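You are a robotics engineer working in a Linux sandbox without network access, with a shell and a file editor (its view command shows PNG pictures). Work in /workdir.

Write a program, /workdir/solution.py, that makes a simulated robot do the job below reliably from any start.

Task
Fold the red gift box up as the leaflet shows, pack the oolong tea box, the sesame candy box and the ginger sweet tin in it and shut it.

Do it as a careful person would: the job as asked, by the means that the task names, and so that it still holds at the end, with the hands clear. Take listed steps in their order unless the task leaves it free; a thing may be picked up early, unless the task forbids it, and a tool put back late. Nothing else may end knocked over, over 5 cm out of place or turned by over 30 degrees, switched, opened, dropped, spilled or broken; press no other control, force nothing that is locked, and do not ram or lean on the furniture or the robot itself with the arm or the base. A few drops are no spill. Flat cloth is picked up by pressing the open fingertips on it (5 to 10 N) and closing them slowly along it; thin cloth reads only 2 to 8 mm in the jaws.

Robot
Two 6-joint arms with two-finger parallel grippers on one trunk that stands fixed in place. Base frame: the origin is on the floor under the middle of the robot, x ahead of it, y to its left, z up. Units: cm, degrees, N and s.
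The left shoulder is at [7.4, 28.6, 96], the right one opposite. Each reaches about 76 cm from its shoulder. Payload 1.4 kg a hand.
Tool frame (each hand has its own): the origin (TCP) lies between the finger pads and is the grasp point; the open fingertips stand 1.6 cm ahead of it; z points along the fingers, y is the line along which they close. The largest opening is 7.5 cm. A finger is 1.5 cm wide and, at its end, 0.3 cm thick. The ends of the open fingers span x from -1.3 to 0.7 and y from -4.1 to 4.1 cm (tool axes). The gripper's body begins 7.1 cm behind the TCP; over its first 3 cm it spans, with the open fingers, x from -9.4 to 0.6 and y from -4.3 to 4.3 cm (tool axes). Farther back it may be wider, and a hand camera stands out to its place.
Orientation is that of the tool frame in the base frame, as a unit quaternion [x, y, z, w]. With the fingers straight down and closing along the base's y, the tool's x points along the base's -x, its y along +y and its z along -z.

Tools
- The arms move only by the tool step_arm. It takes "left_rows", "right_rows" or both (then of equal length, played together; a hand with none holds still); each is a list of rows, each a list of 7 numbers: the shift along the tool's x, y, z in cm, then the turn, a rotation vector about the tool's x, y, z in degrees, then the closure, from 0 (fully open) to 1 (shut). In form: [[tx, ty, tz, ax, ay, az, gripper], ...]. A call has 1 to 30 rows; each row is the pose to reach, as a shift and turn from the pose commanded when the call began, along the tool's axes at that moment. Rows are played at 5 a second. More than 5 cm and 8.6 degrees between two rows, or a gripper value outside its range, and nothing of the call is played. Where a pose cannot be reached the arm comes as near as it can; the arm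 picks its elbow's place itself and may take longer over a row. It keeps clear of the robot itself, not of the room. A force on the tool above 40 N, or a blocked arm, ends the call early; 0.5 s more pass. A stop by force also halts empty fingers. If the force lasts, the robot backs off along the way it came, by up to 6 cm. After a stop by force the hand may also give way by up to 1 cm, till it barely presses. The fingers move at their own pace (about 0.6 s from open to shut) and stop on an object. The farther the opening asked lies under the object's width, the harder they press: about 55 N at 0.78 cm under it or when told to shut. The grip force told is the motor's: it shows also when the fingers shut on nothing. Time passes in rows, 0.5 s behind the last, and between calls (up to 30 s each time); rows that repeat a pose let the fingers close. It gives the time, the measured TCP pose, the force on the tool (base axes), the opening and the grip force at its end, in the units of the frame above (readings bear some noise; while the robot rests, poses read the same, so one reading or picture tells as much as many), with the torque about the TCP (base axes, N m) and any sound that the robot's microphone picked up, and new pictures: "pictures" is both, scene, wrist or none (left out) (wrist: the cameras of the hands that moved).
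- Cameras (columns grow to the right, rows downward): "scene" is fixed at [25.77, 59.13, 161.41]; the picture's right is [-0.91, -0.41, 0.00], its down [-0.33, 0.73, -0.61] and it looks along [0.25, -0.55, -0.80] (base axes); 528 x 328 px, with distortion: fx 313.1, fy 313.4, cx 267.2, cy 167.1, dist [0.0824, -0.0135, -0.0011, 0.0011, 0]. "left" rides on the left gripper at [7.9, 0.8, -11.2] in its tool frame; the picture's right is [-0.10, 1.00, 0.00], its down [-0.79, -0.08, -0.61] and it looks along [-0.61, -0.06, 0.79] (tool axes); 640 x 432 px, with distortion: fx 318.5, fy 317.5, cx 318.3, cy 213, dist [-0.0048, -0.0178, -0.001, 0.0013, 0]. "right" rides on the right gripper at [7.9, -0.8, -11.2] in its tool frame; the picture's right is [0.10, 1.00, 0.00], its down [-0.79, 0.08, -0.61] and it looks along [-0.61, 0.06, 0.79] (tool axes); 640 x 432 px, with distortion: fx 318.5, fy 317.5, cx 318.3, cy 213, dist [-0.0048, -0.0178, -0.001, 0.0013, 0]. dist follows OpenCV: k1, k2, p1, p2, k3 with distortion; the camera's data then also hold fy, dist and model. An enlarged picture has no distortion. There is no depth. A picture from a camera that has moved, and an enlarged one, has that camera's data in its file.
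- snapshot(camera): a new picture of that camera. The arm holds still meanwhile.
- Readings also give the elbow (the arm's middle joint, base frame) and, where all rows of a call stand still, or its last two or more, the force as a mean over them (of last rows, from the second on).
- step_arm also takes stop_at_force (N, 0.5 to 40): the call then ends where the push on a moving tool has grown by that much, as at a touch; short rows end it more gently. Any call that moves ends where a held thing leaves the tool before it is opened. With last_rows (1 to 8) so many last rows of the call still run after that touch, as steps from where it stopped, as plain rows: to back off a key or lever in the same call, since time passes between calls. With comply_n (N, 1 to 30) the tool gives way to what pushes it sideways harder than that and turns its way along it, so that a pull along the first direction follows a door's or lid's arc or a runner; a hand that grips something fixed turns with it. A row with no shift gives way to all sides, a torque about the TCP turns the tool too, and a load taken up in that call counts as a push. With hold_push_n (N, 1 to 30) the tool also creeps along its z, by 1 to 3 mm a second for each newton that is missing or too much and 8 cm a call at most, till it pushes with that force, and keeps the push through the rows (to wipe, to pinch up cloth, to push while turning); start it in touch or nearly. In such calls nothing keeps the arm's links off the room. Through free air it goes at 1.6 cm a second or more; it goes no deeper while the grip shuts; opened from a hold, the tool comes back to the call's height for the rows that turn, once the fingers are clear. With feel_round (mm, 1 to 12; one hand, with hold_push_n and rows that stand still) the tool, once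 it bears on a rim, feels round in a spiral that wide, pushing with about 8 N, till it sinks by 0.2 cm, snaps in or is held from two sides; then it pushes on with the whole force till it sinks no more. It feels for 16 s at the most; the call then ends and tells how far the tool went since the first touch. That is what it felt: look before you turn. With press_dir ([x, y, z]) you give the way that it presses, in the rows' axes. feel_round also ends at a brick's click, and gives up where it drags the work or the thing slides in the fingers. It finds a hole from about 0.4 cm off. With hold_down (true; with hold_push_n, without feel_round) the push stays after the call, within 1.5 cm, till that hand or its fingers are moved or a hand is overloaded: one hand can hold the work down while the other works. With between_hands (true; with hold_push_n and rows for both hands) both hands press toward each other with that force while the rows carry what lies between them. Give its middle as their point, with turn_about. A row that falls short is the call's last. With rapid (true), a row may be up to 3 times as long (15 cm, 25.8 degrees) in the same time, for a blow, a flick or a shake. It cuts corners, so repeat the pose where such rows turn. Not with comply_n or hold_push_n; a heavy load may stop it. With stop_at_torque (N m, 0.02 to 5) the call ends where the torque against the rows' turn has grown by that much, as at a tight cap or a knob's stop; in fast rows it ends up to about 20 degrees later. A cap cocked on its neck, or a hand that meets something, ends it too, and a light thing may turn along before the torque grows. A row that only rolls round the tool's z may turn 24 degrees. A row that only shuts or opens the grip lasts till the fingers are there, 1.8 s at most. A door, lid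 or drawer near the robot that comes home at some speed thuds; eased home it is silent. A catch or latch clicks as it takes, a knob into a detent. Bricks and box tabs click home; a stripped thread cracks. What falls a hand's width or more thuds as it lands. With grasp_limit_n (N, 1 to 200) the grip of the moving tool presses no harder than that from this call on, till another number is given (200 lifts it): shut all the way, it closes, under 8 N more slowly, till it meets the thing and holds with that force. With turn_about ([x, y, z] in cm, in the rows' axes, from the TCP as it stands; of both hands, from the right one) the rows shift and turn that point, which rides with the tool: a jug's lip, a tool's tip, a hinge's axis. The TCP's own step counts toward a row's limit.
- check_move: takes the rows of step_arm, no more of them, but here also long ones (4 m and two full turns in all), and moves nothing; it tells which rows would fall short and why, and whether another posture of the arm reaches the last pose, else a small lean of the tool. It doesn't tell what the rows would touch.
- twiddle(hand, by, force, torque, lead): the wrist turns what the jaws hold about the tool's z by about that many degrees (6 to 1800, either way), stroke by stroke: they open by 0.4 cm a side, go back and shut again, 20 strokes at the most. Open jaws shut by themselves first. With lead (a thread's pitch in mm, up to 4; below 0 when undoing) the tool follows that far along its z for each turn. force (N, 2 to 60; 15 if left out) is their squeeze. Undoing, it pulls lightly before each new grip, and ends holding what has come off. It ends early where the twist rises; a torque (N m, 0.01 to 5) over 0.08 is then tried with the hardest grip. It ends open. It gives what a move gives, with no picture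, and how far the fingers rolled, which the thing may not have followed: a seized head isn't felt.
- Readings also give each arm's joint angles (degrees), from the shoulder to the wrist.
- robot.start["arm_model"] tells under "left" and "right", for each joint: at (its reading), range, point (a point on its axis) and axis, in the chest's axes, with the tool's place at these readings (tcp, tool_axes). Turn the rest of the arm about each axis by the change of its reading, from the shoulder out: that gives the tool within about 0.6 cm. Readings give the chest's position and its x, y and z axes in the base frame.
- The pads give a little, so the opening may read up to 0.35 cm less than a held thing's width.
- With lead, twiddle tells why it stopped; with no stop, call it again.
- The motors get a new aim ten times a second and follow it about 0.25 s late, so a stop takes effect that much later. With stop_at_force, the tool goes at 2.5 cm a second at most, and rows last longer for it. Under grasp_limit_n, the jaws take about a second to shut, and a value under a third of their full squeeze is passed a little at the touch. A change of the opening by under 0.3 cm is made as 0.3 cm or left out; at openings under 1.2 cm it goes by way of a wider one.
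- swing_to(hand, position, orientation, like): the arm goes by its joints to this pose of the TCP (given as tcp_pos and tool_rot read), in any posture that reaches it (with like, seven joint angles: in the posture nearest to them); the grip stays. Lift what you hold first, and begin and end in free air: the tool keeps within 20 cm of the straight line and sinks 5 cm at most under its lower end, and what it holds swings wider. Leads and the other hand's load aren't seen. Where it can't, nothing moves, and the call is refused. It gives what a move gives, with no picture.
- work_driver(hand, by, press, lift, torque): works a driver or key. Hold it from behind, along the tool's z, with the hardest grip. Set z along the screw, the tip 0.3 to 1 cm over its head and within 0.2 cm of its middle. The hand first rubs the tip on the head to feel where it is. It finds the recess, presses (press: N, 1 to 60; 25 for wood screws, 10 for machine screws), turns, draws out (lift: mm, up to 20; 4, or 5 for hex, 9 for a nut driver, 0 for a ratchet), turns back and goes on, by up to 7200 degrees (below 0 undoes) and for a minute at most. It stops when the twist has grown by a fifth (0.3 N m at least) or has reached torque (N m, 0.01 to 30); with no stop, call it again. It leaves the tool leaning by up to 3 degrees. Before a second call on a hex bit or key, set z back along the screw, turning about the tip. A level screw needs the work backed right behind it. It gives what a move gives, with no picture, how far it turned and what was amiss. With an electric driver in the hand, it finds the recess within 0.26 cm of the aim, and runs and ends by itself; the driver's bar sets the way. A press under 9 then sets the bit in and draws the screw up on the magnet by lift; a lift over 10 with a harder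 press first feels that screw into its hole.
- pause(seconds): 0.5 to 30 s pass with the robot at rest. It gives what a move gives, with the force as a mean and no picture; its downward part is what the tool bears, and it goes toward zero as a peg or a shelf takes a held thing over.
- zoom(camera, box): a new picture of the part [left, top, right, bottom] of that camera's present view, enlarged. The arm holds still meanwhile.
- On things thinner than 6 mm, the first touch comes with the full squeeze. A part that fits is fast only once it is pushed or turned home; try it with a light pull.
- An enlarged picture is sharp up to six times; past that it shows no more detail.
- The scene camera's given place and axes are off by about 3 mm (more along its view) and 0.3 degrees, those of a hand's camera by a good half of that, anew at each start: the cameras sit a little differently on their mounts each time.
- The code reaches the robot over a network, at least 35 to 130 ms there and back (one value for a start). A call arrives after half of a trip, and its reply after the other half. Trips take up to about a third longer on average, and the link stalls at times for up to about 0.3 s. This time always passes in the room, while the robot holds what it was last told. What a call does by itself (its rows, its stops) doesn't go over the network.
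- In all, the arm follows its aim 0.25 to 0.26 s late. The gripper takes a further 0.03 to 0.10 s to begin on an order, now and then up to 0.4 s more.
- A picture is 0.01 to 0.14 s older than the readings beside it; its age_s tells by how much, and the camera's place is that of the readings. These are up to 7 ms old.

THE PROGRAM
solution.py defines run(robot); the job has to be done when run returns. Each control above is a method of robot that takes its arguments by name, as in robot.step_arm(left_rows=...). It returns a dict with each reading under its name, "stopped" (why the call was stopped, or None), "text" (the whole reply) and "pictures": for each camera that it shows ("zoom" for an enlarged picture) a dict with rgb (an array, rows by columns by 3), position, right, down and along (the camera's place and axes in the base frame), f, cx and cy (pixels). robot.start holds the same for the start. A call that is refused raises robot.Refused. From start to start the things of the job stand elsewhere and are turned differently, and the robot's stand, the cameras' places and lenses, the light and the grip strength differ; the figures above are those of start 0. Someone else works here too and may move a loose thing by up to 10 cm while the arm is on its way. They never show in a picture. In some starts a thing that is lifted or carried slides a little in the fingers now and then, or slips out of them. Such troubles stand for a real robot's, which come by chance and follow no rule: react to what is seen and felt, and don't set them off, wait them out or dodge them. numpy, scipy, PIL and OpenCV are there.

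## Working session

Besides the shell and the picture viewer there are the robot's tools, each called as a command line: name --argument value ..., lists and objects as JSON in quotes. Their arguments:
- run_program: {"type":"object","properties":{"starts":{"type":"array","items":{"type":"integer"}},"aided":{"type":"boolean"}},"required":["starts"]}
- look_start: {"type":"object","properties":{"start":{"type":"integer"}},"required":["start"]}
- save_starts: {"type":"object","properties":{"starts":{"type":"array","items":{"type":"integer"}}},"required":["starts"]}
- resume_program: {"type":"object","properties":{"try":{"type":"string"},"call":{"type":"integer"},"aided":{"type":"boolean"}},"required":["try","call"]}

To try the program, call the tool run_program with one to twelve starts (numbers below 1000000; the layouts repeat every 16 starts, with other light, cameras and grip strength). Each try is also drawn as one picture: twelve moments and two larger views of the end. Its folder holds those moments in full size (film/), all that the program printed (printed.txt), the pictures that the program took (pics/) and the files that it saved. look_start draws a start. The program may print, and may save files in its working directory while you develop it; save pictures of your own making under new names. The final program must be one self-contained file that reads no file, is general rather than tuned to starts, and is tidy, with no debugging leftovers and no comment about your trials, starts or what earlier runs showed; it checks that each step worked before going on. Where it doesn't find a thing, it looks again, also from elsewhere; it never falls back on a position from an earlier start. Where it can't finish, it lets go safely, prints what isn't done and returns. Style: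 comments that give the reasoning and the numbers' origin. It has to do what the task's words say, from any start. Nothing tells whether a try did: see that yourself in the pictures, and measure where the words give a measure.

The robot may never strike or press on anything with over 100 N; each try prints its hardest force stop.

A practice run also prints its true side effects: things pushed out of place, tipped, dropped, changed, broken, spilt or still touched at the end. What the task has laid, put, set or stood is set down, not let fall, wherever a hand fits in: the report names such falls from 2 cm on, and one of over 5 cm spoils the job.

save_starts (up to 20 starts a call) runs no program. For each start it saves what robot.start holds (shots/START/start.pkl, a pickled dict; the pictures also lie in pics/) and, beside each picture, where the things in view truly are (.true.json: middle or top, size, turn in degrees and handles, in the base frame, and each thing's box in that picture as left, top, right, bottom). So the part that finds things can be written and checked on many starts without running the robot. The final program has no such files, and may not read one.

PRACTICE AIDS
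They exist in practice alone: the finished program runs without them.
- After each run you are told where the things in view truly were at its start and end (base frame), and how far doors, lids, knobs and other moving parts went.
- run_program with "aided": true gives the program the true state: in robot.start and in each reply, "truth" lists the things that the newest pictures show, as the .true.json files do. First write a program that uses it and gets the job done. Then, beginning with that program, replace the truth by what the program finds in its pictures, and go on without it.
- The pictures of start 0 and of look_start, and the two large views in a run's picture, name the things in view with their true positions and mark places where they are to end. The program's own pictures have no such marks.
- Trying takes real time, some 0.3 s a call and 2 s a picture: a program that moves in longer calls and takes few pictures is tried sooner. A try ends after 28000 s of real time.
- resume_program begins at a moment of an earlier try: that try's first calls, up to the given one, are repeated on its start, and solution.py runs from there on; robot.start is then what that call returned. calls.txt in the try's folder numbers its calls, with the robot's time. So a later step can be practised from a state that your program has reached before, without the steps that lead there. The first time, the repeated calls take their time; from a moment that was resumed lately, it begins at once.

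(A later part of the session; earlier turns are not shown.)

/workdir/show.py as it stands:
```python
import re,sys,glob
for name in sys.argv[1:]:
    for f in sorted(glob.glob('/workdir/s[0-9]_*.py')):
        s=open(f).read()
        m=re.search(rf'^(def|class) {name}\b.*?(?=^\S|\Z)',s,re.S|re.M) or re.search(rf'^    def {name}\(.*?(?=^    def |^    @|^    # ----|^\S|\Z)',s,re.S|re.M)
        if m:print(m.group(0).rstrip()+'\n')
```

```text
truly, at the end (base frame, cm): red gift box middle [41.4, 11.5, 74.1], turned -90.0 degrees; red gift box left wall top middle [41.5, 21.5, 81.0], turned to 79.2 degrees (shut 90.0, open 0.0); red gift box left outer wall middle [41.5, 21.8, 77.6], turned to 89.7 degrees (shut 90.0, open 0.0); red gift box left inner wall middle [41.5, 21.1, 77.7], turned to 100.1 degrees (shut 90.0, open 0.0); red gift box left lid wing middle [41.5, 20.7, 78.2], turned to 89.2 degrees (shut 90.0, open 0.0); gift tray middle [42.7, -16.0, 74.7], turned -95.0 degrees; red gift box lid middle [41.5, 11.5, 80.7], turned to 91.3 degrees (shut 90.0, open 0.0); red gift box front wall middle [35.0, 11.5, 77.5], turned to 89.4 degrees (shut 90.0, open 0.0); red gift box tuck flap middle [35.3, 11.5, 77.4], turned to 88.4 degrees (shut 90.0, open 0.0); red gift box right wall top middle [41.4, 1.4, 81.0], turned to 80.3 degrees (shut 90.0, open 0.0); red gift box back wall middle [47.8, 11.4, 77.6], turned to 90.9 degrees (shut 90.0, open 0.0); red gift box right outer wall middle [41.4, 1.1, 77.6], turned to 89.7 degrees (shut 90.0, open 0.0); red gift box right inner wall middle [41.4, 1.8, 77.7], turned to 99.1 degrees (shut 90.0, open 0.0)
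truly, parts that move: red gift box left front ear turns from 90 (shut) to 0 (open) degrees: -0 at the start, -18.9 to 149.2 on the way, 89.6 at the end; red gift box left wall top turns from 90 (shut) to 0 (open) degrees: 0 at the start, 0 to 80.9 on the way, 79.2 at the end; red gift box left outer wall turns from 90 (shut) to 0 (open) degrees: 0 at the start, -0.1 to 90.5 on the way, 89.7 at the end; red gift box left inner wall turns from 90 (shut) to 0 (open) degrees: 0 at the start, 0 to 134.6 on the way, 100.1 at the end; red gift box front wall turns from 90 (shut) to 0 (open) degrees: 0 at the start, 0 to 143.3 on the way, 89.4 at the end; red gift box right front ear turns from 90 (shut) to 0 (open) degrees: -0 at the start, -18.9 to 155.4 on the way, 89.6 at the end; red gift box left back ear turns from 90 (shut) to 0 (open) degrees: 0 at the start, -64.3 to 158.4 on the way, 89.6 at the end; red gift box back wall turns from 90 (shut) to 0 (open) degrees: -0 at the start, -0 to 158.3 on the way, 90.9 at the end
The box is folded, packed and shut.

start 158: the program ran to its end; ended at 1719 s after 1129 calls; force stops 0; side effects: none; picture: runs/095_start158/film.png
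truly, at the start (base frame, cm): red gift box middle [35.1, 17.5, 74.1], turned -98.0 degrees; oolong tea box middle [26.9, -28.1, 75.5], turned -78.0 degrees; red gift box inside top [35.5, 17.5, 74.3], turned -98.0 degrees; sesame candy box middle [34.4, -26.6, 75.3], turned -78.0 degrees; ginger sweet tin middle [42.0, -25.0, 75.3], turned -78.0 degrees; red gift box right front ear middle [23.8, 6.1, 74.1], turned to -0.0 degrees (shut 90.0, open 0.0); red gift box right outer wall middle [33.2, 3.9, 74.1], turned to 0.0 degrees (shut 90.0, open 0.0); red gift box right wall top middle [32.7, 0.2, 74.1], turned to 0.0 degrees (shut 90.0, open 0.0); red gift box right inner wall middle [32.2, -3.4, 74.1], turned to 0.0 degrees (shut 90.0, open 0.0); red gift box front wall middle [25.4, 18.9, 74.1], turned to 0.0 degrees (shut 90.0, open 0.0); red gift box right back ear middle [42.9, 3.5, 74.1], turned to 0.0 degrees (shut 90.0, open 0.0); gift tray middle [34.4, -26.6, 74.7], turned -78.0 degrees; red gift box back wall middle [44.8, 16.2, 74.1], turned to -0.0 degrees (shut 90.0, open 0.0); red gift box right lid wing middle [52.9, 3.2, 74.1], turned to 0.0 degrees (shut 90.0, open 0.0); red gift box left front ear middle [27.3, 31.6, 74.1], turned to -0.0 degrees (shut 90.0, open 0.0); red gift box left outer wall middle [37.0, 31.2, 74.1], turned to 0.0 degrees (shut 90.0, open 0.0)
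truly, at the end (base frame, cm): red gift box middle [27.5, 11.7, 74.1], turned -93.0 degrees; oolong tea box middle [31.4, 13.5, 75.4], turned 87.0 degrees; red gift box inside top [27.9, 11.7, 74.3], turned -93.0 degrees; sesame candy box middle [25.4, 16.2, 75.2], turned -92.0 degrees; ginger sweet tin middle [25.5, 8.3, 75.2], turned 16.0 degrees; red gift box left lid wing middle [30.7, 20.8, 86.8], turned to 88.9 degrees (shut 90.0, open 0.0); red gift box left wall top middle [28.0, 21.7, 81.0], turned to 77.7 degrees (shut 90.0, open 0.0); red gift box left outer wall middle [28.0, 22.0, 77.6], turned to 89.7 degrees (shut 90.0, open 0.0); red gift box left inner wall middle [28.0, 21.3, 77.7], turned to 101.6 degrees (shut 90.0, open 0.0); gift tray middle [34.4, -26.5, 74.7], turned -78.0 degrees; red gift box tuck flap middle [28.6, 11.6, 92.9], turned to 86.4 degrees (shut 90.0, open 0.0); red gift box lid middle [32.7, 11.4, 87.1], turned to 8.7 degrees (shut 90.0, open 0.0); red gift box back wall middle [33.8, 11.4, 77.6], turned to 91.1 degrees (shut 90.0, open 0.0); red gift box front wall middle [21.1, 12.1, 77.5], turned to 90.7 degrees (shut 90.0, open 0.0); red gift box right wall top middle [26.6, -3.2, 79.5], turned to 41.1 degrees (shut 90.0, open 0.0); red gift box right inner wall middle [26.8, 0.0, 80.6], turned to 79.1 degrees (shut 90.0, open 0.0)
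truly, parts that move: red gift box right front ear turns from 90 (shut) to 0 (open) degrees: -0 at the start, -25.1 to 157 on the way, 94.1 at the end; red gift box right outer wall turns from 90 (shut) to 0 (open) degrees: 0 at the start, 0 to 90.5 on the way, 47.1 at the end; red gift box right wall top turns from 90 (shut) to 0 (open) degrees: 0 at the start, -0.1 to 86.6 on the way, 41.1 at the end; red gift box right inner wall turns from 90 (shut) to 0 (open) degrees: 0 at the start, 0 to 137.8 on the way, 79.1 at the end; red gift box front wall turns from 90 (shut) to 0 (open) degrees: 0 at the start, 0 to 145.5 on the way, 90.7 at the end; red gift box right back ear turns from 90 (shut) to 0 (open) degrees: 0 at the start, -75.5 to 154.2 on the way, 92.3 at the end; red gift box back wall turns from 90 (shut) to 0 (open) degrees: -0 at the start, -0 to 161.4 on the way, 91.1 at the end; red gift box right lid wing turns from 90 (shut) to 0 (open) degrees: 0 at the start, -1.8 to 153.7 on the way, 43 at the end
Giving up: the box cannot be held down to open its lid again. Not done: shut the lid.

start 159: the program ran to its end; ended at 1543 s after 977 calls; force stops 0; side effects: none; picture: runs/095_start159/film.png
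truly, at the start (base frame, cm): red gift box middle [48.7, 10.7, 74.1], turned 4.0 degrees; oolong tea box middle [50.7, -26.3, 75.5], turned 30.0 degrees; red gift box inside top [48.7, 11.1, 74.3], turned 4.0 degrees; sesame candy box middle [46.9, -19.7, 75.3], turned 30.0 degrees; ginger sweet tin middle [43.0, -12.9, 75.3], turned 30.0 degrees; red gift box left wall top middle [31.3, 9.5, 74.1], turned to 0.0 degrees (shut 90.0, open 0.0); red gift box left inner wall middle [27.6, 9.2, 74.1], turned to 0.0 degrees (shut 90.0, open 0.0); red gift box left outer wall middle [35.0, 9.7, 74.1], turned to 0.0 degrees (shut 90.0, open 0.0); gift tray middle [46.9, -19.7, 74.7], turned 30.0 degrees; red gift box left back ear middle [35.2, 19.4, 74.1], turned to 0.0 degrees (shut 90.0, open 0.0); red gift box left front ear middle [36.6, 0.1, 74.1], turned to -0.0 degrees (shut 90.0, open 0.0); red gift box left lid wing middle [35.6, 29.3, 74.1], turned to 0.0 degrees (shut 90.0, open 0.0); red gift box back wall middle [48.0, 20.5, 74.1], turned to -0.0 degrees (shut 90.0, open 0.0); red gift box front wall middle [49.4, 1.0, 74.1], turned to 0.0 degrees (shut 90.0, open 0.0); red gift box lid middle [47.3, 30.1, 74.1], turned to 0.0 degrees (shut 90.0, open 0.0); red gift box right back ear middle [60.9, 21.3, 74.1], turned to 0.0 degrees (shut 90.0, open 0.0)
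truly, at the end (base frame, cm): red gift box middle [31.7, 14.9, 74.1], turned -88.0 degrees; oolong tea box middle [35.5, 18.7, 75.4], turned 92.0 degrees; sesame candy box middle [30.9, 19.3, 75.2], turned 92.0 degrees; ginger sweet tin middle [35.6, 9.7, 75.2], turned 14.0 degrees; red gift box left lid wing middle [33.6, 24.3, 86.2], turned to 88.2 degrees (shut 90.0, open 0.0); red gift box left wall top middle [31.3, 24.9, 81.0], turned to 88.2 degrees (shut 90.0, open 0.0); red gift box left outer wall middle [31.3, 25.3, 77.6], turned to 89.6 degrees (shut 90.0, open 0.0); red gift box tuck flap middle [31.4, 14.9, 92.7], turned to 75.5 degrees (shut 90.0, open 0.0); red gift box lid middle [36.4, 15.1, 86.9], turned to 19.1 degrees (shut 90.0, open 0.0); red gift box back wall middle [38.2, 15.2, 77.6], turned to 88.4 degrees (shut 90.0, open 0.0); gift tray middle [47.0, -19.7, 74.7], turned 30.0 degrees; red gift box front wall middle [25.2, 14.7, 77.5], turned to 89.3 degrees (shut 90.0, open 0.0); red gift box right wall top middle [32.3, -0.5, 79.1], turned to 43.3 degrees (shut 90.0, open 0.0); red gift box right lid wing middle [35.2, 3.9, 86.5], turned to 40.8 degrees (shut 90.0, open 0.0); red gift box right inner wall middle [32.1, 2.7, 80.3], turned to 78.7 degrees (shut 90.0, open 0.0); red gift box right back ear middle [35.7, 5.1, 77.5], turned to 90.1 degrees (shut 90.0, open 0.0)
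truly, parts that move: red gift box left wall top turns from 90 (shut) to 0 (open) degrees: 0 at the start, 0 to 98.1 on the way, 88.2 at the end; red gift box left inner wall turns from 90 (shut) to 0 (open) degrees: 0 at the start, 0 to 106.2 on the way, 91.2 at the end; red gift box left outer wall turns from 90 (shut) to 0 (open) degrees: 0 at the start, 0 to 90.4 on the way, 89.6 at the end; red gift box left back ear turns from 90 (shut) to 0 (open) degrees: 0 at the start, -51.5 to 154.9 on the way, 89.6 at the end; red gift box left front ear turns from 90 (shut) to 0 (open) degrees: -0 at the start, -19.9 to 148.8 on the way, 89.6 at the end; red gift box left lid wing turns from 90 (shut) to 0 (open) degrees: 0 at the start, 0 to 148.7 on the way, 88.2 at the end; red gift box back wall turns from 90 (shut) to 0 (open) degrees: -0 at the start, -0 to 154.2 on the way, 88.4 at the end; red gift box front wall turns from 90 (shut) to 0 (open) degrees: 0 at the start, 0 to 143.6 on the way, 89.3 at the end
Giving up: the box cannot be held down to open its lid again. Not done: shut the lid.

start 160: the program ran to its end; ended at 1491 s after 960 calls; force stops 0; side effects: none; picture: runs/095_start160/film.png
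truly, at the start (base frame, cm): red gift box middle [48.0, 7.3, 74.1], turned -5.0 degrees; oolong tea box middle [54.4, -26.2, 75.5], turned 125.0 degrees; red gift box inside top [48.1, 7.7, 74.3], turned -5.0 degrees; sesame candy box middle [48.2, -30.6, 75.3], turned 125.0 degrees; ginger sweet tin middle [41.9, -35.1, 75.3], turned 125.0 degrees; red gift box left inner wall middle [27.0, 9.4, 74.1], turned to 0.0 degrees (shut 90.0, open 0.0); red gift box left wall top middle [30.6, 9.0, 74.1], turned to 0.0 degrees (shut 90.0, open 0.0); red gift box left outer wall middle [34.4, 8.7, 74.1], turned to 0.0 degrees (shut 90.0, open 0.0); red gift box left front ear middle [34.3, -1.1, 74.1], turned to -0.0 degrees (shut 90.0, open 0.0); red gift box left back ear middle [36.2, 18.2, 74.1], turned to 0.0 degrees (shut 90.0, open 0.0); gift tray middle [48.2, -30.6, 74.7], turned 125.0 degrees; red gift box front wall middle [47.1, -2.4, 74.1], turned to 0.0 degrees (shut 90.0, open 0.0); red gift box left lid wing middle [38.2, 27.9, 74.1], turned to 0.0 degrees (shut 90.0, open 0.0); red gift box back wall middle [49.0, 17.1, 74.1], turned to -0.0 degrees (shut 90.0, open 0.0); red gift box lid middle [49.9, 26.7, 74.1], turned to 0.0 degrees (shut 90.0, open 0.0); red gift box right front ear middle [59.9, -3.5, 74.1], turned to -0.0 degrees (shut 90.0, open 0.0)
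truly, at the end (base frame, cm): red gift box middle [39.7, 11.6, 74.1], turned -85.0 degrees; red gift box left wall top middle [38.9, 21.6, 81.0], turned to 87.4 degrees (shut 90.0, open 0.0); red gift box left outer wall middle [38.9, 21.9, 77.6], turned to 89.6 degrees (shut 90.0, open 0.0); red gift box left lid wing middle [39.0, 20.8, 78.2], turned to 89.2 degrees (shut 90.0, open 0.0); red gift box left inner wall middle [38.9, 21.2, 77.6], turned to 91.9 degrees (shut 90.0, open 0.0); gift tray middle [48.4, -30.6, 74.7], turned 125.0 degrees; red gift box lid middle [39.8, 11.6, 80.7], turned to 91.1 degrees (shut 90.0, open 0.0); red gift box front wall middle [33.3, 11.1, 77.5], turned to 89.3 degrees (shut 90.0, open 0.0); red gift box tuck flap middle [33.6, 11.1, 77.4], turned to 88.6 degrees (shut 90.0, open 0.0); red gift box right wall top middle [40.6, 1.6, 81.0], turned to 87.2 degrees (shut 90.0, open 0.0); red gift box back wall middle [46.0, 12.1, 77.6], turned to 91.1 degrees (shut 90.0, open 0.0); red gift box right front ear middle [37.0, 1.3, 77.5], turned to 89.6 degrees (shut 90.0, open 0.0); red gift box right outer wall middle [40.6, 1.3, 77.6], turned to 89.6 degrees (shut 90.0, open 0.0); red gift box right inner wall middle [40.5, 2.0, 77.6], turned to 92.2 degrees (shut 90.0, open 0.0); red gift box right lid wing middle [40.5, 2.4, 78.2], turned to 89.2 degrees (shut 90.0, open 0.0)
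truly, parts that move: red gift box left inner wall turns from 90 (shut) to 0 (open) degrees: 0 at the start, 0 to 107.3 on the way, 91.9 at the end; red gift box left wall top turns from 90 (shut) to 0 (open) degrees: 0 at the start, 0 to 99.4 on the way, 87.4 at the end; red gift box left outer wall turns from 90 (shut) to 0 (open) degrees: 0 at the start, -0.1 to 90.4 on the way, 89.6 at the end; red gift box left front ear turns from 90 (shut) to 0 (open) degrees: -0 at the start, -22.2 to 147.4 on the way, 89.6 at the end; red gift box left back ear turns from 90 (shut) to 0 (open) degrees: 0 at the start, -54.9 to 159.9 on the way, 89.6 at the end; red gift box front wall turns from 90 (shut) to 0 (open) degrees: 0 at the start, 0 to 144.4 on the way, 89.3 at the end; red gift box left lid wing turns from 90 (shut) to 0 (open) degrees: 0 at the start, 0 to 149.5 on the way, 89.2 at the end; red gift box back wall turns from 90 (shut) to 0 (open) degrees: -0 at the start, -0 to 155.1 on the way, 91.1 at the end
The box is folded, packed and shut.

start 161: the program ran to its end; ended at 1883 s after 1286 calls; force stops 0; side effects: gift tray was pushed out of place; picture: runs/095_start161/film.png
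truly, at the start (base frame, cm): red gift box middle [33.3, 17.7, 74.1], turned -101.0 degrees; oolong tea box middle [49.1, -23.4, 75.5], turned 18.0 degrees; red gift box inside top [33.7, 17.6, 74.3], turned -101.0 degrees; sesame candy box middle [46.8, -16.1, 75.3], turned 18.0 degrees; ginger sweet tin middle [44.4, -8.7, 75.3], turned 18.0 degrees; red gift box right outer wall middle [30.6, 4.2, 74.1], turned to 0.0 degrees (shut 90.0, open 0.0); red gift box front wall middle [23.7, 19.6, 74.1], turned to 0.0 degrees (shut 90.0, open 0.0); red gift box right front ear middle [21.3, 6.9, 74.1], turned to -0.0 degrees (shut 90.0, open 0.0); red gift box right wall top middle [29.9, 0.5, 74.1], turned to 0.0 degrees (shut 90.0, open 0.0); red gift box back wall middle [42.9, 15.8, 74.1], turned to -0.0 degrees (shut 90.0, open 0.0); red gift box right back ear middle [40.3, 3.2, 74.1], turned to 0.0 degrees (shut 90.0, open 0.0); red gift box right inner wall middle [29.2, -3.1, 74.1], turned to 0.0 degrees (shut 90.0, open 0.0); red gift box left outer wall middle [35.9, 31.2, 74.1], turned to 0.0 degrees (shut 90.0, open 0.0); gift tray middle [46.8, -16.1, 74.7], turned 18.0 degrees; red gift box left front ear middle [26.3, 32.2, 74.1], turned to -0.0 degrees (shut 90.0, open 0.0); red gift box lid middle [52.3, 13.9, 74.1], turned to 0.0 degrees (shut 90.0, open 0.0)
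truly, at the end (base frame, cm): red gift box middle [29.9, 10.1, 74.2], turned -89.0 degrees; oolong tea box middle [32.4, 6.8, 75.4], turned 95.0 degrees; red gift box inside top [30.3, 10.2, 74.3], turned -89.0 degrees; sesame candy box middle [27.3, 10.9, 75.2], turned 91.0 degrees; ginger sweet tin middle [27.8, 3.3, 75.2], turned -9.0 degrees; red gift box left lid wing middle [33.0, 19.4, 87.0], turned to 90.1 degrees (shut 90.0, open 0.0); red gift box left wall top middle [29.8, 20.2, 81.0], turned to 88.7 degrees (shut 90.0, open 0.0); red gift box left outer wall middle [29.8, 20.5, 77.6], turned to 89.6 degrees (shut 90.0, open 0.0); red gift box tuck flap middle [32.1, 10.2, 92.8], turned to 95.7 degrees (shut 90.0, open 0.0); gift tray middle [47.3, -21.2, 74.7], turned 18.0 degrees; red gift box lid middle [35.6, 10.2, 87.2], turned to 4.0 degrees (shut 90.0, open 0.0); red gift box right lid wing middle [33.3, 0.4, 87.0], turned to 75.5 degrees (shut 90.0, open 0.0); red gift box back wall middle [36.3, 10.2, 77.6], turned to 91.1 degrees (shut 90.0, open 0.0); red gift box right wall top middle [30.1, 0.1, 80.9], turned to 94.8 degrees (shut 90.0, open 0.0); red gift box front wall middle [23.6, 10.1, 77.5], turned to 90.3 degrees (shut 90.0, open 0.0); red gift box right outer wall middle [30.1, -0.2, 77.6], turned to 89.7 degrees (shut 90.0, open 0.0)
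truly, parts that move: red gift box right outer wall turns from 90 (shut) to 0 (open) degrees: 0 at the start, 0 to 90.5 on the way, 89.7 at the end; red gift box front wall turns from 90 (shut) to 0 (open) degrees: 0 at the start, 0 to 146.2 on the way, 90.3 at the end; red gift box right front ear turns from 90 (shut) to 0 (open) degrees: -0 at the start, -27.3 to 160.8 on the way, 89.6 at the end; red gift box right wall top turns from 90 (shut) to 0 (open) degrees: 0 at the start, -1.1 to 95.7 on the way, 94.8 at the end; red gift box back wall turns from 90 (shut) to 0 (open) degrees: -0 at the start, -0 to 160.8 on the way, 91.1 at the end; red gift box right back ear turns from 90 (shut) to 0 (open) degrees: 0 at the start, -73.4 to 155.2 on the way, 89.6 at the end; red gift box right inner wall turns from 90 (shut) to 0 (open) degrees: 0 at the start, 0 to 129 on the way, 85.5 at the end; red gift box left outer wall turns from 90 (shut) to 0 (open) degrees: 0 at the start, 0 to 90.4 on the way, 89.6 at the end
Giving up: the box cannot be held down to open its lid again. Not done: shut the lid.

start 163: the program ran to its end; ended at 1530 s after 946 calls; force stops 0; side effects: none; picture: runs/095_start163/film.png
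truly, at the start (base frame, cm): red gift box middle [49.9, 13.1, 74.1], turned 10.0 degrees; oolong tea box middle [56.5, -9.6, 75.5], turned 102.0 degrees; red gift box inside top [49.8, 13.5, 74.3], turned 10.0 degrees; sesame candy box middle [49.0, -11.2, 75.3], turned 102.0 degrees; ginger sweet tin middle [41.4, -12.7, 75.3], turned 102.0 degrees; red gift box left wall top middle [32.7, 10.0, 74.1], turned to 0.0 degrees (shut 90.0, open 0.0); red gift box left inner wall middle [29.1, 9.3, 74.1], turned to 0.0 degrees (shut 90.0, open 0.0); red gift box left outer wall middle [36.4, 10.7, 74.1], turned to 0.0 degrees (shut 90.0, open 0.0); red gift box left back ear middle [35.5, 20.3, 74.1], turned to 0.0 degrees (shut 90.0, open 0.0); red gift box left front ear middle [38.9, 1.3, 74.1], turned to -0.0 degrees (shut 90.0, open 0.0); red gift box left lid wing middle [34.9, 30.2, 74.1], turned to 0.0 degrees (shut 90.0, open 0.0); gift tray middle [49.0, -11.2, 74.7], turned 102.0 degrees; red gift box back wall middle [48.1, 22.8, 74.1], turned to -0.0 degrees (shut 90.0, open 0.0); red gift box front wall middle [51.6, 3.5, 74.1], turned to 0.0 degrees (shut 90.0, open 0.0); red gift box lid middle [46.4, 32.2, 74.1], turned to 0.0 degrees (shut 90.0, open 0.0); red gift box right outer wall middle [63.4, 15.5, 74.1], turned to 0.0 degrees (shut 90.0, open 0.0)
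truly, at the end (base frame, cm): red gift box middle [41.3, 12.3, 74.1], turned -89.0 degrees; red gift box left wall top middle [41.1, 22.3, 81.0], turned to 88.6 degrees (shut 90.0, open 0.0); red gift box left outer wall middle [41.1, 22.6, 77.6], turned to 89.6 degrees (shut 90.0, open 0.0); red gift box left lid wing middle [41.3, 21.5, 78.2], turned to 89.4 degrees (shut 90.0, open 0.0); red gift box lid middle [41.4, 12.3, 80.7], turned to 91.5 degrees (shut 90.0, open 0.0); red gift box front wall middle [34.9, 12.1, 77.5], turned to 89.4 degrees (shut 90.0, open 0.0); red gift box tuck flap middle [35.2, 12.1, 77.4], turned to 88.1 degrees (shut 90.0, open 0.0); gift tray middle [49.1, -11.1, 74.7], turned 102.0 degrees; red gift box right wall top middle [41.5, 2.2, 81.0], turned to 85.2 degrees (shut 90.0, open 0.0); red gift box back wall middle [47.7, 12.4, 77.6], turned to 90.6 degrees (shut 90.0, open 0.0); red gift box right front ear middle [38.0, 2.2, 77.5], turned to 89.6 degrees (shut 90.0, open 0.0); red gift box right outer wall middle [41.5, 1.9, 77.6], turned to 89.6 degrees (shut 90.0, open 0.0); red gift box right inner wall middle [41.5, 2.6, 77.7], turned to 94.2 degrees (shut 90.0, open 0.0); red gift box right lid wing middle [41.6, 3.1, 78.2], turned to 91.1 degrees (shut 90.0, open 0.0)
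truly, parts that move: red gift box left wall top turns from 90 (shut) to 0 (open) degrees: 0 at the start, 0 to 98.6 on the way, 88.6 at the end; red gift box left inner wall turns from 90 (shut) to 0 (open) degrees: 0 at the start, 0 to 110.6 on the way, 90.8 at the end; red gift box left outer wall turns from 90 (shut) to 0 (open) degrees: 0 at the start, 0 to 90.4 on the way, 89.6 at the end; red gift box left back ear turns from 90 (shut) to 0 (open) degrees: 0 at the start, -54.7 to 158.4 on the way, 89.6 at the end; red gift box left front ear turns from 90 (shut) to 0 (open) degrees: -0 at the start, -18.2 to 147.8 on the way, 89.6 at the end; red gift box left lid wing turns from 90 (shut) to 0 (open) degrees: 0 at the start, 0 to 149.7 on the way, 89.4 at the end; red gift box back wall turns from 90 (shut) to 0 (open) degrees: -0 at the start, -0 to 155.1 on the way, 90.6 at the end; red gift box front wall turns from 90 (shut) to 0 (open) degrees: 0 at the start, 0 to 143 on the way, 89.4 at the end
The box is folded, packed and shut.

start 168: the program ran to its end; ended at 1565 s after 1046 calls; force stops 0; side effects: none; picture: runs/095_start168/film.png
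truly, at the start (base frame, cm): red gift box middle [33.4, 21.9, 74.1], turned -66.0 degrees; oolong tea box middle [46.5, -15.9, 75.5], turned 104.0 degrees; red gift box inside top [33.8, 22.1, 74.3], turned -66.0 degrees; sesame candy box middle [39.2, -17.7, 75.3], turned 104.0 degrees; ginger sweet tin middle [31.6, -19.6, 75.3], turned 104.0 degrees; red gift box front wall middle [24.4, 18.0, 74.1], turned to 0.0 degrees (shut 90.0, open 0.0); red gift box right front ear middle [29.7, 6.2, 74.1], turned to -0.0 degrees (shut 90.0, open 0.0); red gift box right outer wall middle [38.9, 9.3, 74.1], turned to 0.0 degrees (shut 90.0, open 0.0); red gift box right wall top middle [40.4, 5.9, 74.1], turned to 0.0 degrees (shut 90.0, open 0.0); red gift box back wall middle [42.4, 25.9, 74.1], turned to -0.0 degrees (shut 90.0, open 0.0); red gift box left front ear middle [19.4, 29.8, 74.1], turned to -0.0 degrees (shut 90.0, open 0.0); red gift box left outer wall middle [27.8, 34.5, 74.1], turned to 0.0 degrees (shut 90.0, open 0.0); red gift box right back ear middle [47.4, 14.0, 74.1], turned to 0.0 degrees (shut 90.0, open 0.0); red gift box right inner wall middle [41.9, 2.5, 74.1], turned to 0.0 degrees (shut 90.0, open 0.0); red gift box left wall top middle [26.3, 37.9, 74.1], turned to 0.0 degrees (shut 90.0, open 0.0); red gift box left back ear middle [37.1, 37.6, 74.1], turned to 0.0 degrees (shut 90.0, open 0.0)
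truly, at the end (base frame, cm): red gift box middle [41.4, 11.2, 74.1], turned -91.0 degrees; red gift box left wall top middle [41.6, 21.2, 81.0], turned to 78.7 degrees (shut 90.0, open 0.0); red gift box left outer wall middle [41.6, 21.5, 77.6], turned to 89.7 degrees (shut 90.0, open 0.0); gift tray middle [39.7, -17.5, 74.7], turned 104.0 degrees; red gift box left inner wall middle [41.6, 20.8, 77.7], turned to 100.6 degrees (shut 90.0, open 0.0); red gift box left lid wing middle [41.6, 20.3, 78.2], turned to 91.7 degrees (shut 90.0, open 0.0); red gift box lid middle [41.4, 11.2, 80.7], turned to 91.2 degrees (shut 90.0, open 0.0); red gift box front wall middle [34.9, 11.3, 77.5], turned to 89.4 degrees (shut 90.0, open 0.0); red gift box tuck flap middle [35.2, 11.3, 77.4], turned to 88.4 degrees (shut 90.0, open 0.0); red gift box right wall top middle [41.2, 1.2, 81.0], turned to 88.4 degrees (shut 90.0, open 0.0); red gift box back wall middle [47.7, 11.1, 77.6], turned to 90.9 degrees (shut 90.0, open 0.0); red gift box right outer wall middle [41.2, 0.8, 77.6], turned to 89.6 degrees (shut 90.0, open 0.0); red gift box right inner wall middle [41.2, 1.5, 77.6], turned to 91.0 degrees (shut 90.0, open 0.0); red gift box right lid wing middle [41.2, 2.0, 78.2], turned to 89.5 degrees (shut 90.0, open 0.0)
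truly, parts that move: red gift box front wall turns from 90 (shut) to 0 (open) degrees: 0 at the start, 0 to 141.9 on the way, 89.4 at the end; red gift box right front ear turns from 90 (shut) to 0 (open) degrees: -0 at the start, -14.4 to 153.8 on the way, 89.6 at the end; red gift box right outer wall turns from 90 (shut) to 0 (open) degrees: 0 at the start, 0 to 90.5 on the way, 89.6 at the end; red gift box right wall top turns from 90 (shut) to 0 (open) degrees: 0 at the start, -0.1 to 90.4 on the way, 88.4 at the end; red gift box back wall turns from 90 (shut) to 0 (open) degrees: -0 at the start, -0 to 161.4 on the way, 90.9 at the end; red gift box left front ear turns from 90 (shut) to 0 (open) degrees: -0 at the start, -14.4 to 155.6 on the way, 89.6 at the end; red gift box left outer wall turns from 90 (shut) to 0 (open) degrees: 0 at the start, 0 to 90.5 on the way, 89.7 at the end; red gift box right back ear turns from 90 (shut) to 0 (open) degrees: 0 at the start, -75.6 to 154.3 on the way, 89.6 at the end
The box is folded, packed and shut.
```

```bash
cd /workdir && ls runs | tail -15 && python3 show.py open_lid on_corner shut close_lid
```

```text
094_start150
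094_start151
094_start152
095_start146
095_start153
095_start154
095_start155
095_start156
095_start157
095_start158
095_start159
095_start160
095_start161
095_start163
095_start168
def open_lid(b):
    """A lid that leans forward gives way before its flap does, so no V can be formed. Bend it back
    by the flap's edge; the flap opens by some 10 degrees under that push."""
    def seen():
        return b.angle('back wall', 'lid'), b.angle('tuck flap')

    b.park('left')
    b.approach('right', lambda: on_corner(b, 1, 6))
    b.track('right', on_corner(b, 1, 3), on_corner(b, 1), on_corner(b, press=4), speed=1.5)
    b.move('right', on_corner(b, press=12), speed=1)
    if np.linalg.norm(b.pose('right')[0] - b.goal['right'].p) > 1.8:        # the box would tip over
        raise Stuck('the box cannot be held down to open its lid again')
    b.approach('left', lambda: before_tuck(b, *seen(), 3.5), 'lid', 'tuck flap')
    lid, tuck = seen()
    way = np.linspace((lid, tuck), (38, tuck - 10), 11)
    b.track('left', *[before_tuck(b, *angles) for angles in way], speed=1.5)
    b.wait(25)
    b.relax('left')
    b.move('left', before_tuck(b, 54, tuck), before_tuck(b, 66, tuck, 2), before_tuck(b, 68, tuck, 6), speed=1.5)
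    b.relax('right')
    b.move('right', on_corner(b, 2), on_corner(b, 2, 6), speed=1.5)
    b.see('left', guess={'lid': (72 - b.angle('back wall'), 7), 'tuck flap': (tuck - 10, 8)}, moved=2)
    b.park('right')

def on_corner(b, up=0, back=0, press=0):
    """The right hand's shut fingers laid over the right wall's front end, from the side: there
    they keep clear of the wing, of a tuck flap that overhangs the front wall, and of the trunk."""
    R = aimed(90, 54, 0)
    return b.at((10.3, -5.2, 7.6 + up) - back * R[:, 2], R, 1, vec(0, 0, -.6), (0, 0, -press))

def shut(b):
    def one_try(choosy):
        if b.angle('lid') > 70:
            return attempt(b, 'left', press_again)
        for _ in range(2):
            if b.angle('lid') > 0:
                open_lid(b)
        keys = [astride(b, b.angle('back wall', 'lid'), b.angle('tuck flap'), back=4),
                astride(b, 100, 115), astride(b, 159, 115), Grip.pose(b.box, 'left', True)]
        place = b.best_place((40, 11, -91), [('left', goal) for goal in keys])
        for _ in range(2):      # a carry falls short by up to 2.5 cm, more than the reach over the flap allows
            hold(b, 'left', place, wide=True)
        let_go(b)
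        return attempt(b, 'left', close_lid, choosy)

    for tries in range(5):
        home = one_try(choosy=tries < 2)
        b.see('left', guess={'lid': (88, 30), 'tuck flap': (90, 20)}, moved=2)
        if home and b.angle('lid') > 70:        # it has not sprung up again
            b.box.angles.update({'lid': 90, 'tuck flap': 90})
            b.park('left')
            return
    raise Stuck('the lid does not stay shut')

def close_lid(b, choosy):
    """The flap only passes behind the front wall when it is folded beyond 105. So lid and flap are
    held as a V between the fingers, which also leaves no net push that would slide the box.
    Tells whether the lid has gone all the way down."""
    def pushing(lid, tuck, push, width=JAWS):
        return astride(b, lid, tuck, (-push * sin(lid + tuck), push * cos(lid + tuck)), width)

    def sag():
        return b.goal['left'].p[2] - b.pose('left')[0][2]

    def give_up():
        b.move('left', *[Goal(*b.pose('left'), 0)] * 3)
        b.back_off('left', 10)
        return False

    b.approach('left', lambda: astride(b, b.angle('back wall', 'lid'), b.angle('tuck flap'), back=3),
               'lid', 'tuck flap')
    lid, tuck = b.angle('back wall', 'lid'), b.angle('tuck flap')
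    gain = ramp(lid, (80, 1), (130, 0))     # a lid that leans forward already has no room to follow
    # The stretched arm sags, and a finger that lands near the crease would let the V pop out.
    b.track('left', *[astride(b, lid, tuck, back=back) for back in (2.5, 1.7, 1)], speed=1.5)
    way = zip((0, 1, 2, 5, 8, 10), (*np.linspace(tuck, 94, 4), 101, 106), (1, 3, 4, 5, 6, 6))
    b.track('left', *[pushing(lid + gain * more, t, push) for more, t, push in way], speed=1)
    before = sag()
    b.move('left', *[pushing(lid + gain * 10, 106, 6, width) for width in (6.8, 6.1, 5.4, 4.7)], speed=1)
    if choosy and sag() - before > 1.6:         # held that low, the flap would be creased flat and lose its spring
        return give_up()
    way = ((13, 108, 4.4), (17, 112, 4.1), (21, 115, 4.1))
    b.track('left', *[astride(b, lid + gain * more, t, (1, -6), width) for more, t, width in way], speed=1)
    way = [*np.arange(142, lid + gain * 21 + 2, -6)[::-1], 147]
    b.track('left', *[astride(b, a, 115, (0, ramp(a, (100, -6), (150, -4))), 4.1) for a in way], speed=1)
    squeeze = b.now['left_gripper_force']       # 2 to 3 N while the V springs against the fingers
    b.see('left', guess={'lid': (57, 6), 'tuck flap': (114, 10)}, moved=2)
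    if squeeze < 1 and (b.angle('tuck flap') < 104 or b.angle('lid') > 68):
        return give_up()
    b.track('left', *[astride(b, a, 115, (0, -4), 4.1) for a in (152, 156, 159)], speed=1)
    # Turning the hand upright about the rear fingertip lets the flap spring against the wall.
    b.move('left', *[on_lid(b, 160, 5, *how) for how in ((42, 4.4), (35, 4.9), (29, 5.8), (22, JAWS))], speed=1)
    return press_lid(b, ((164, 6), (169, 7), (174, 8), (179, 9), (181, 14)))
```

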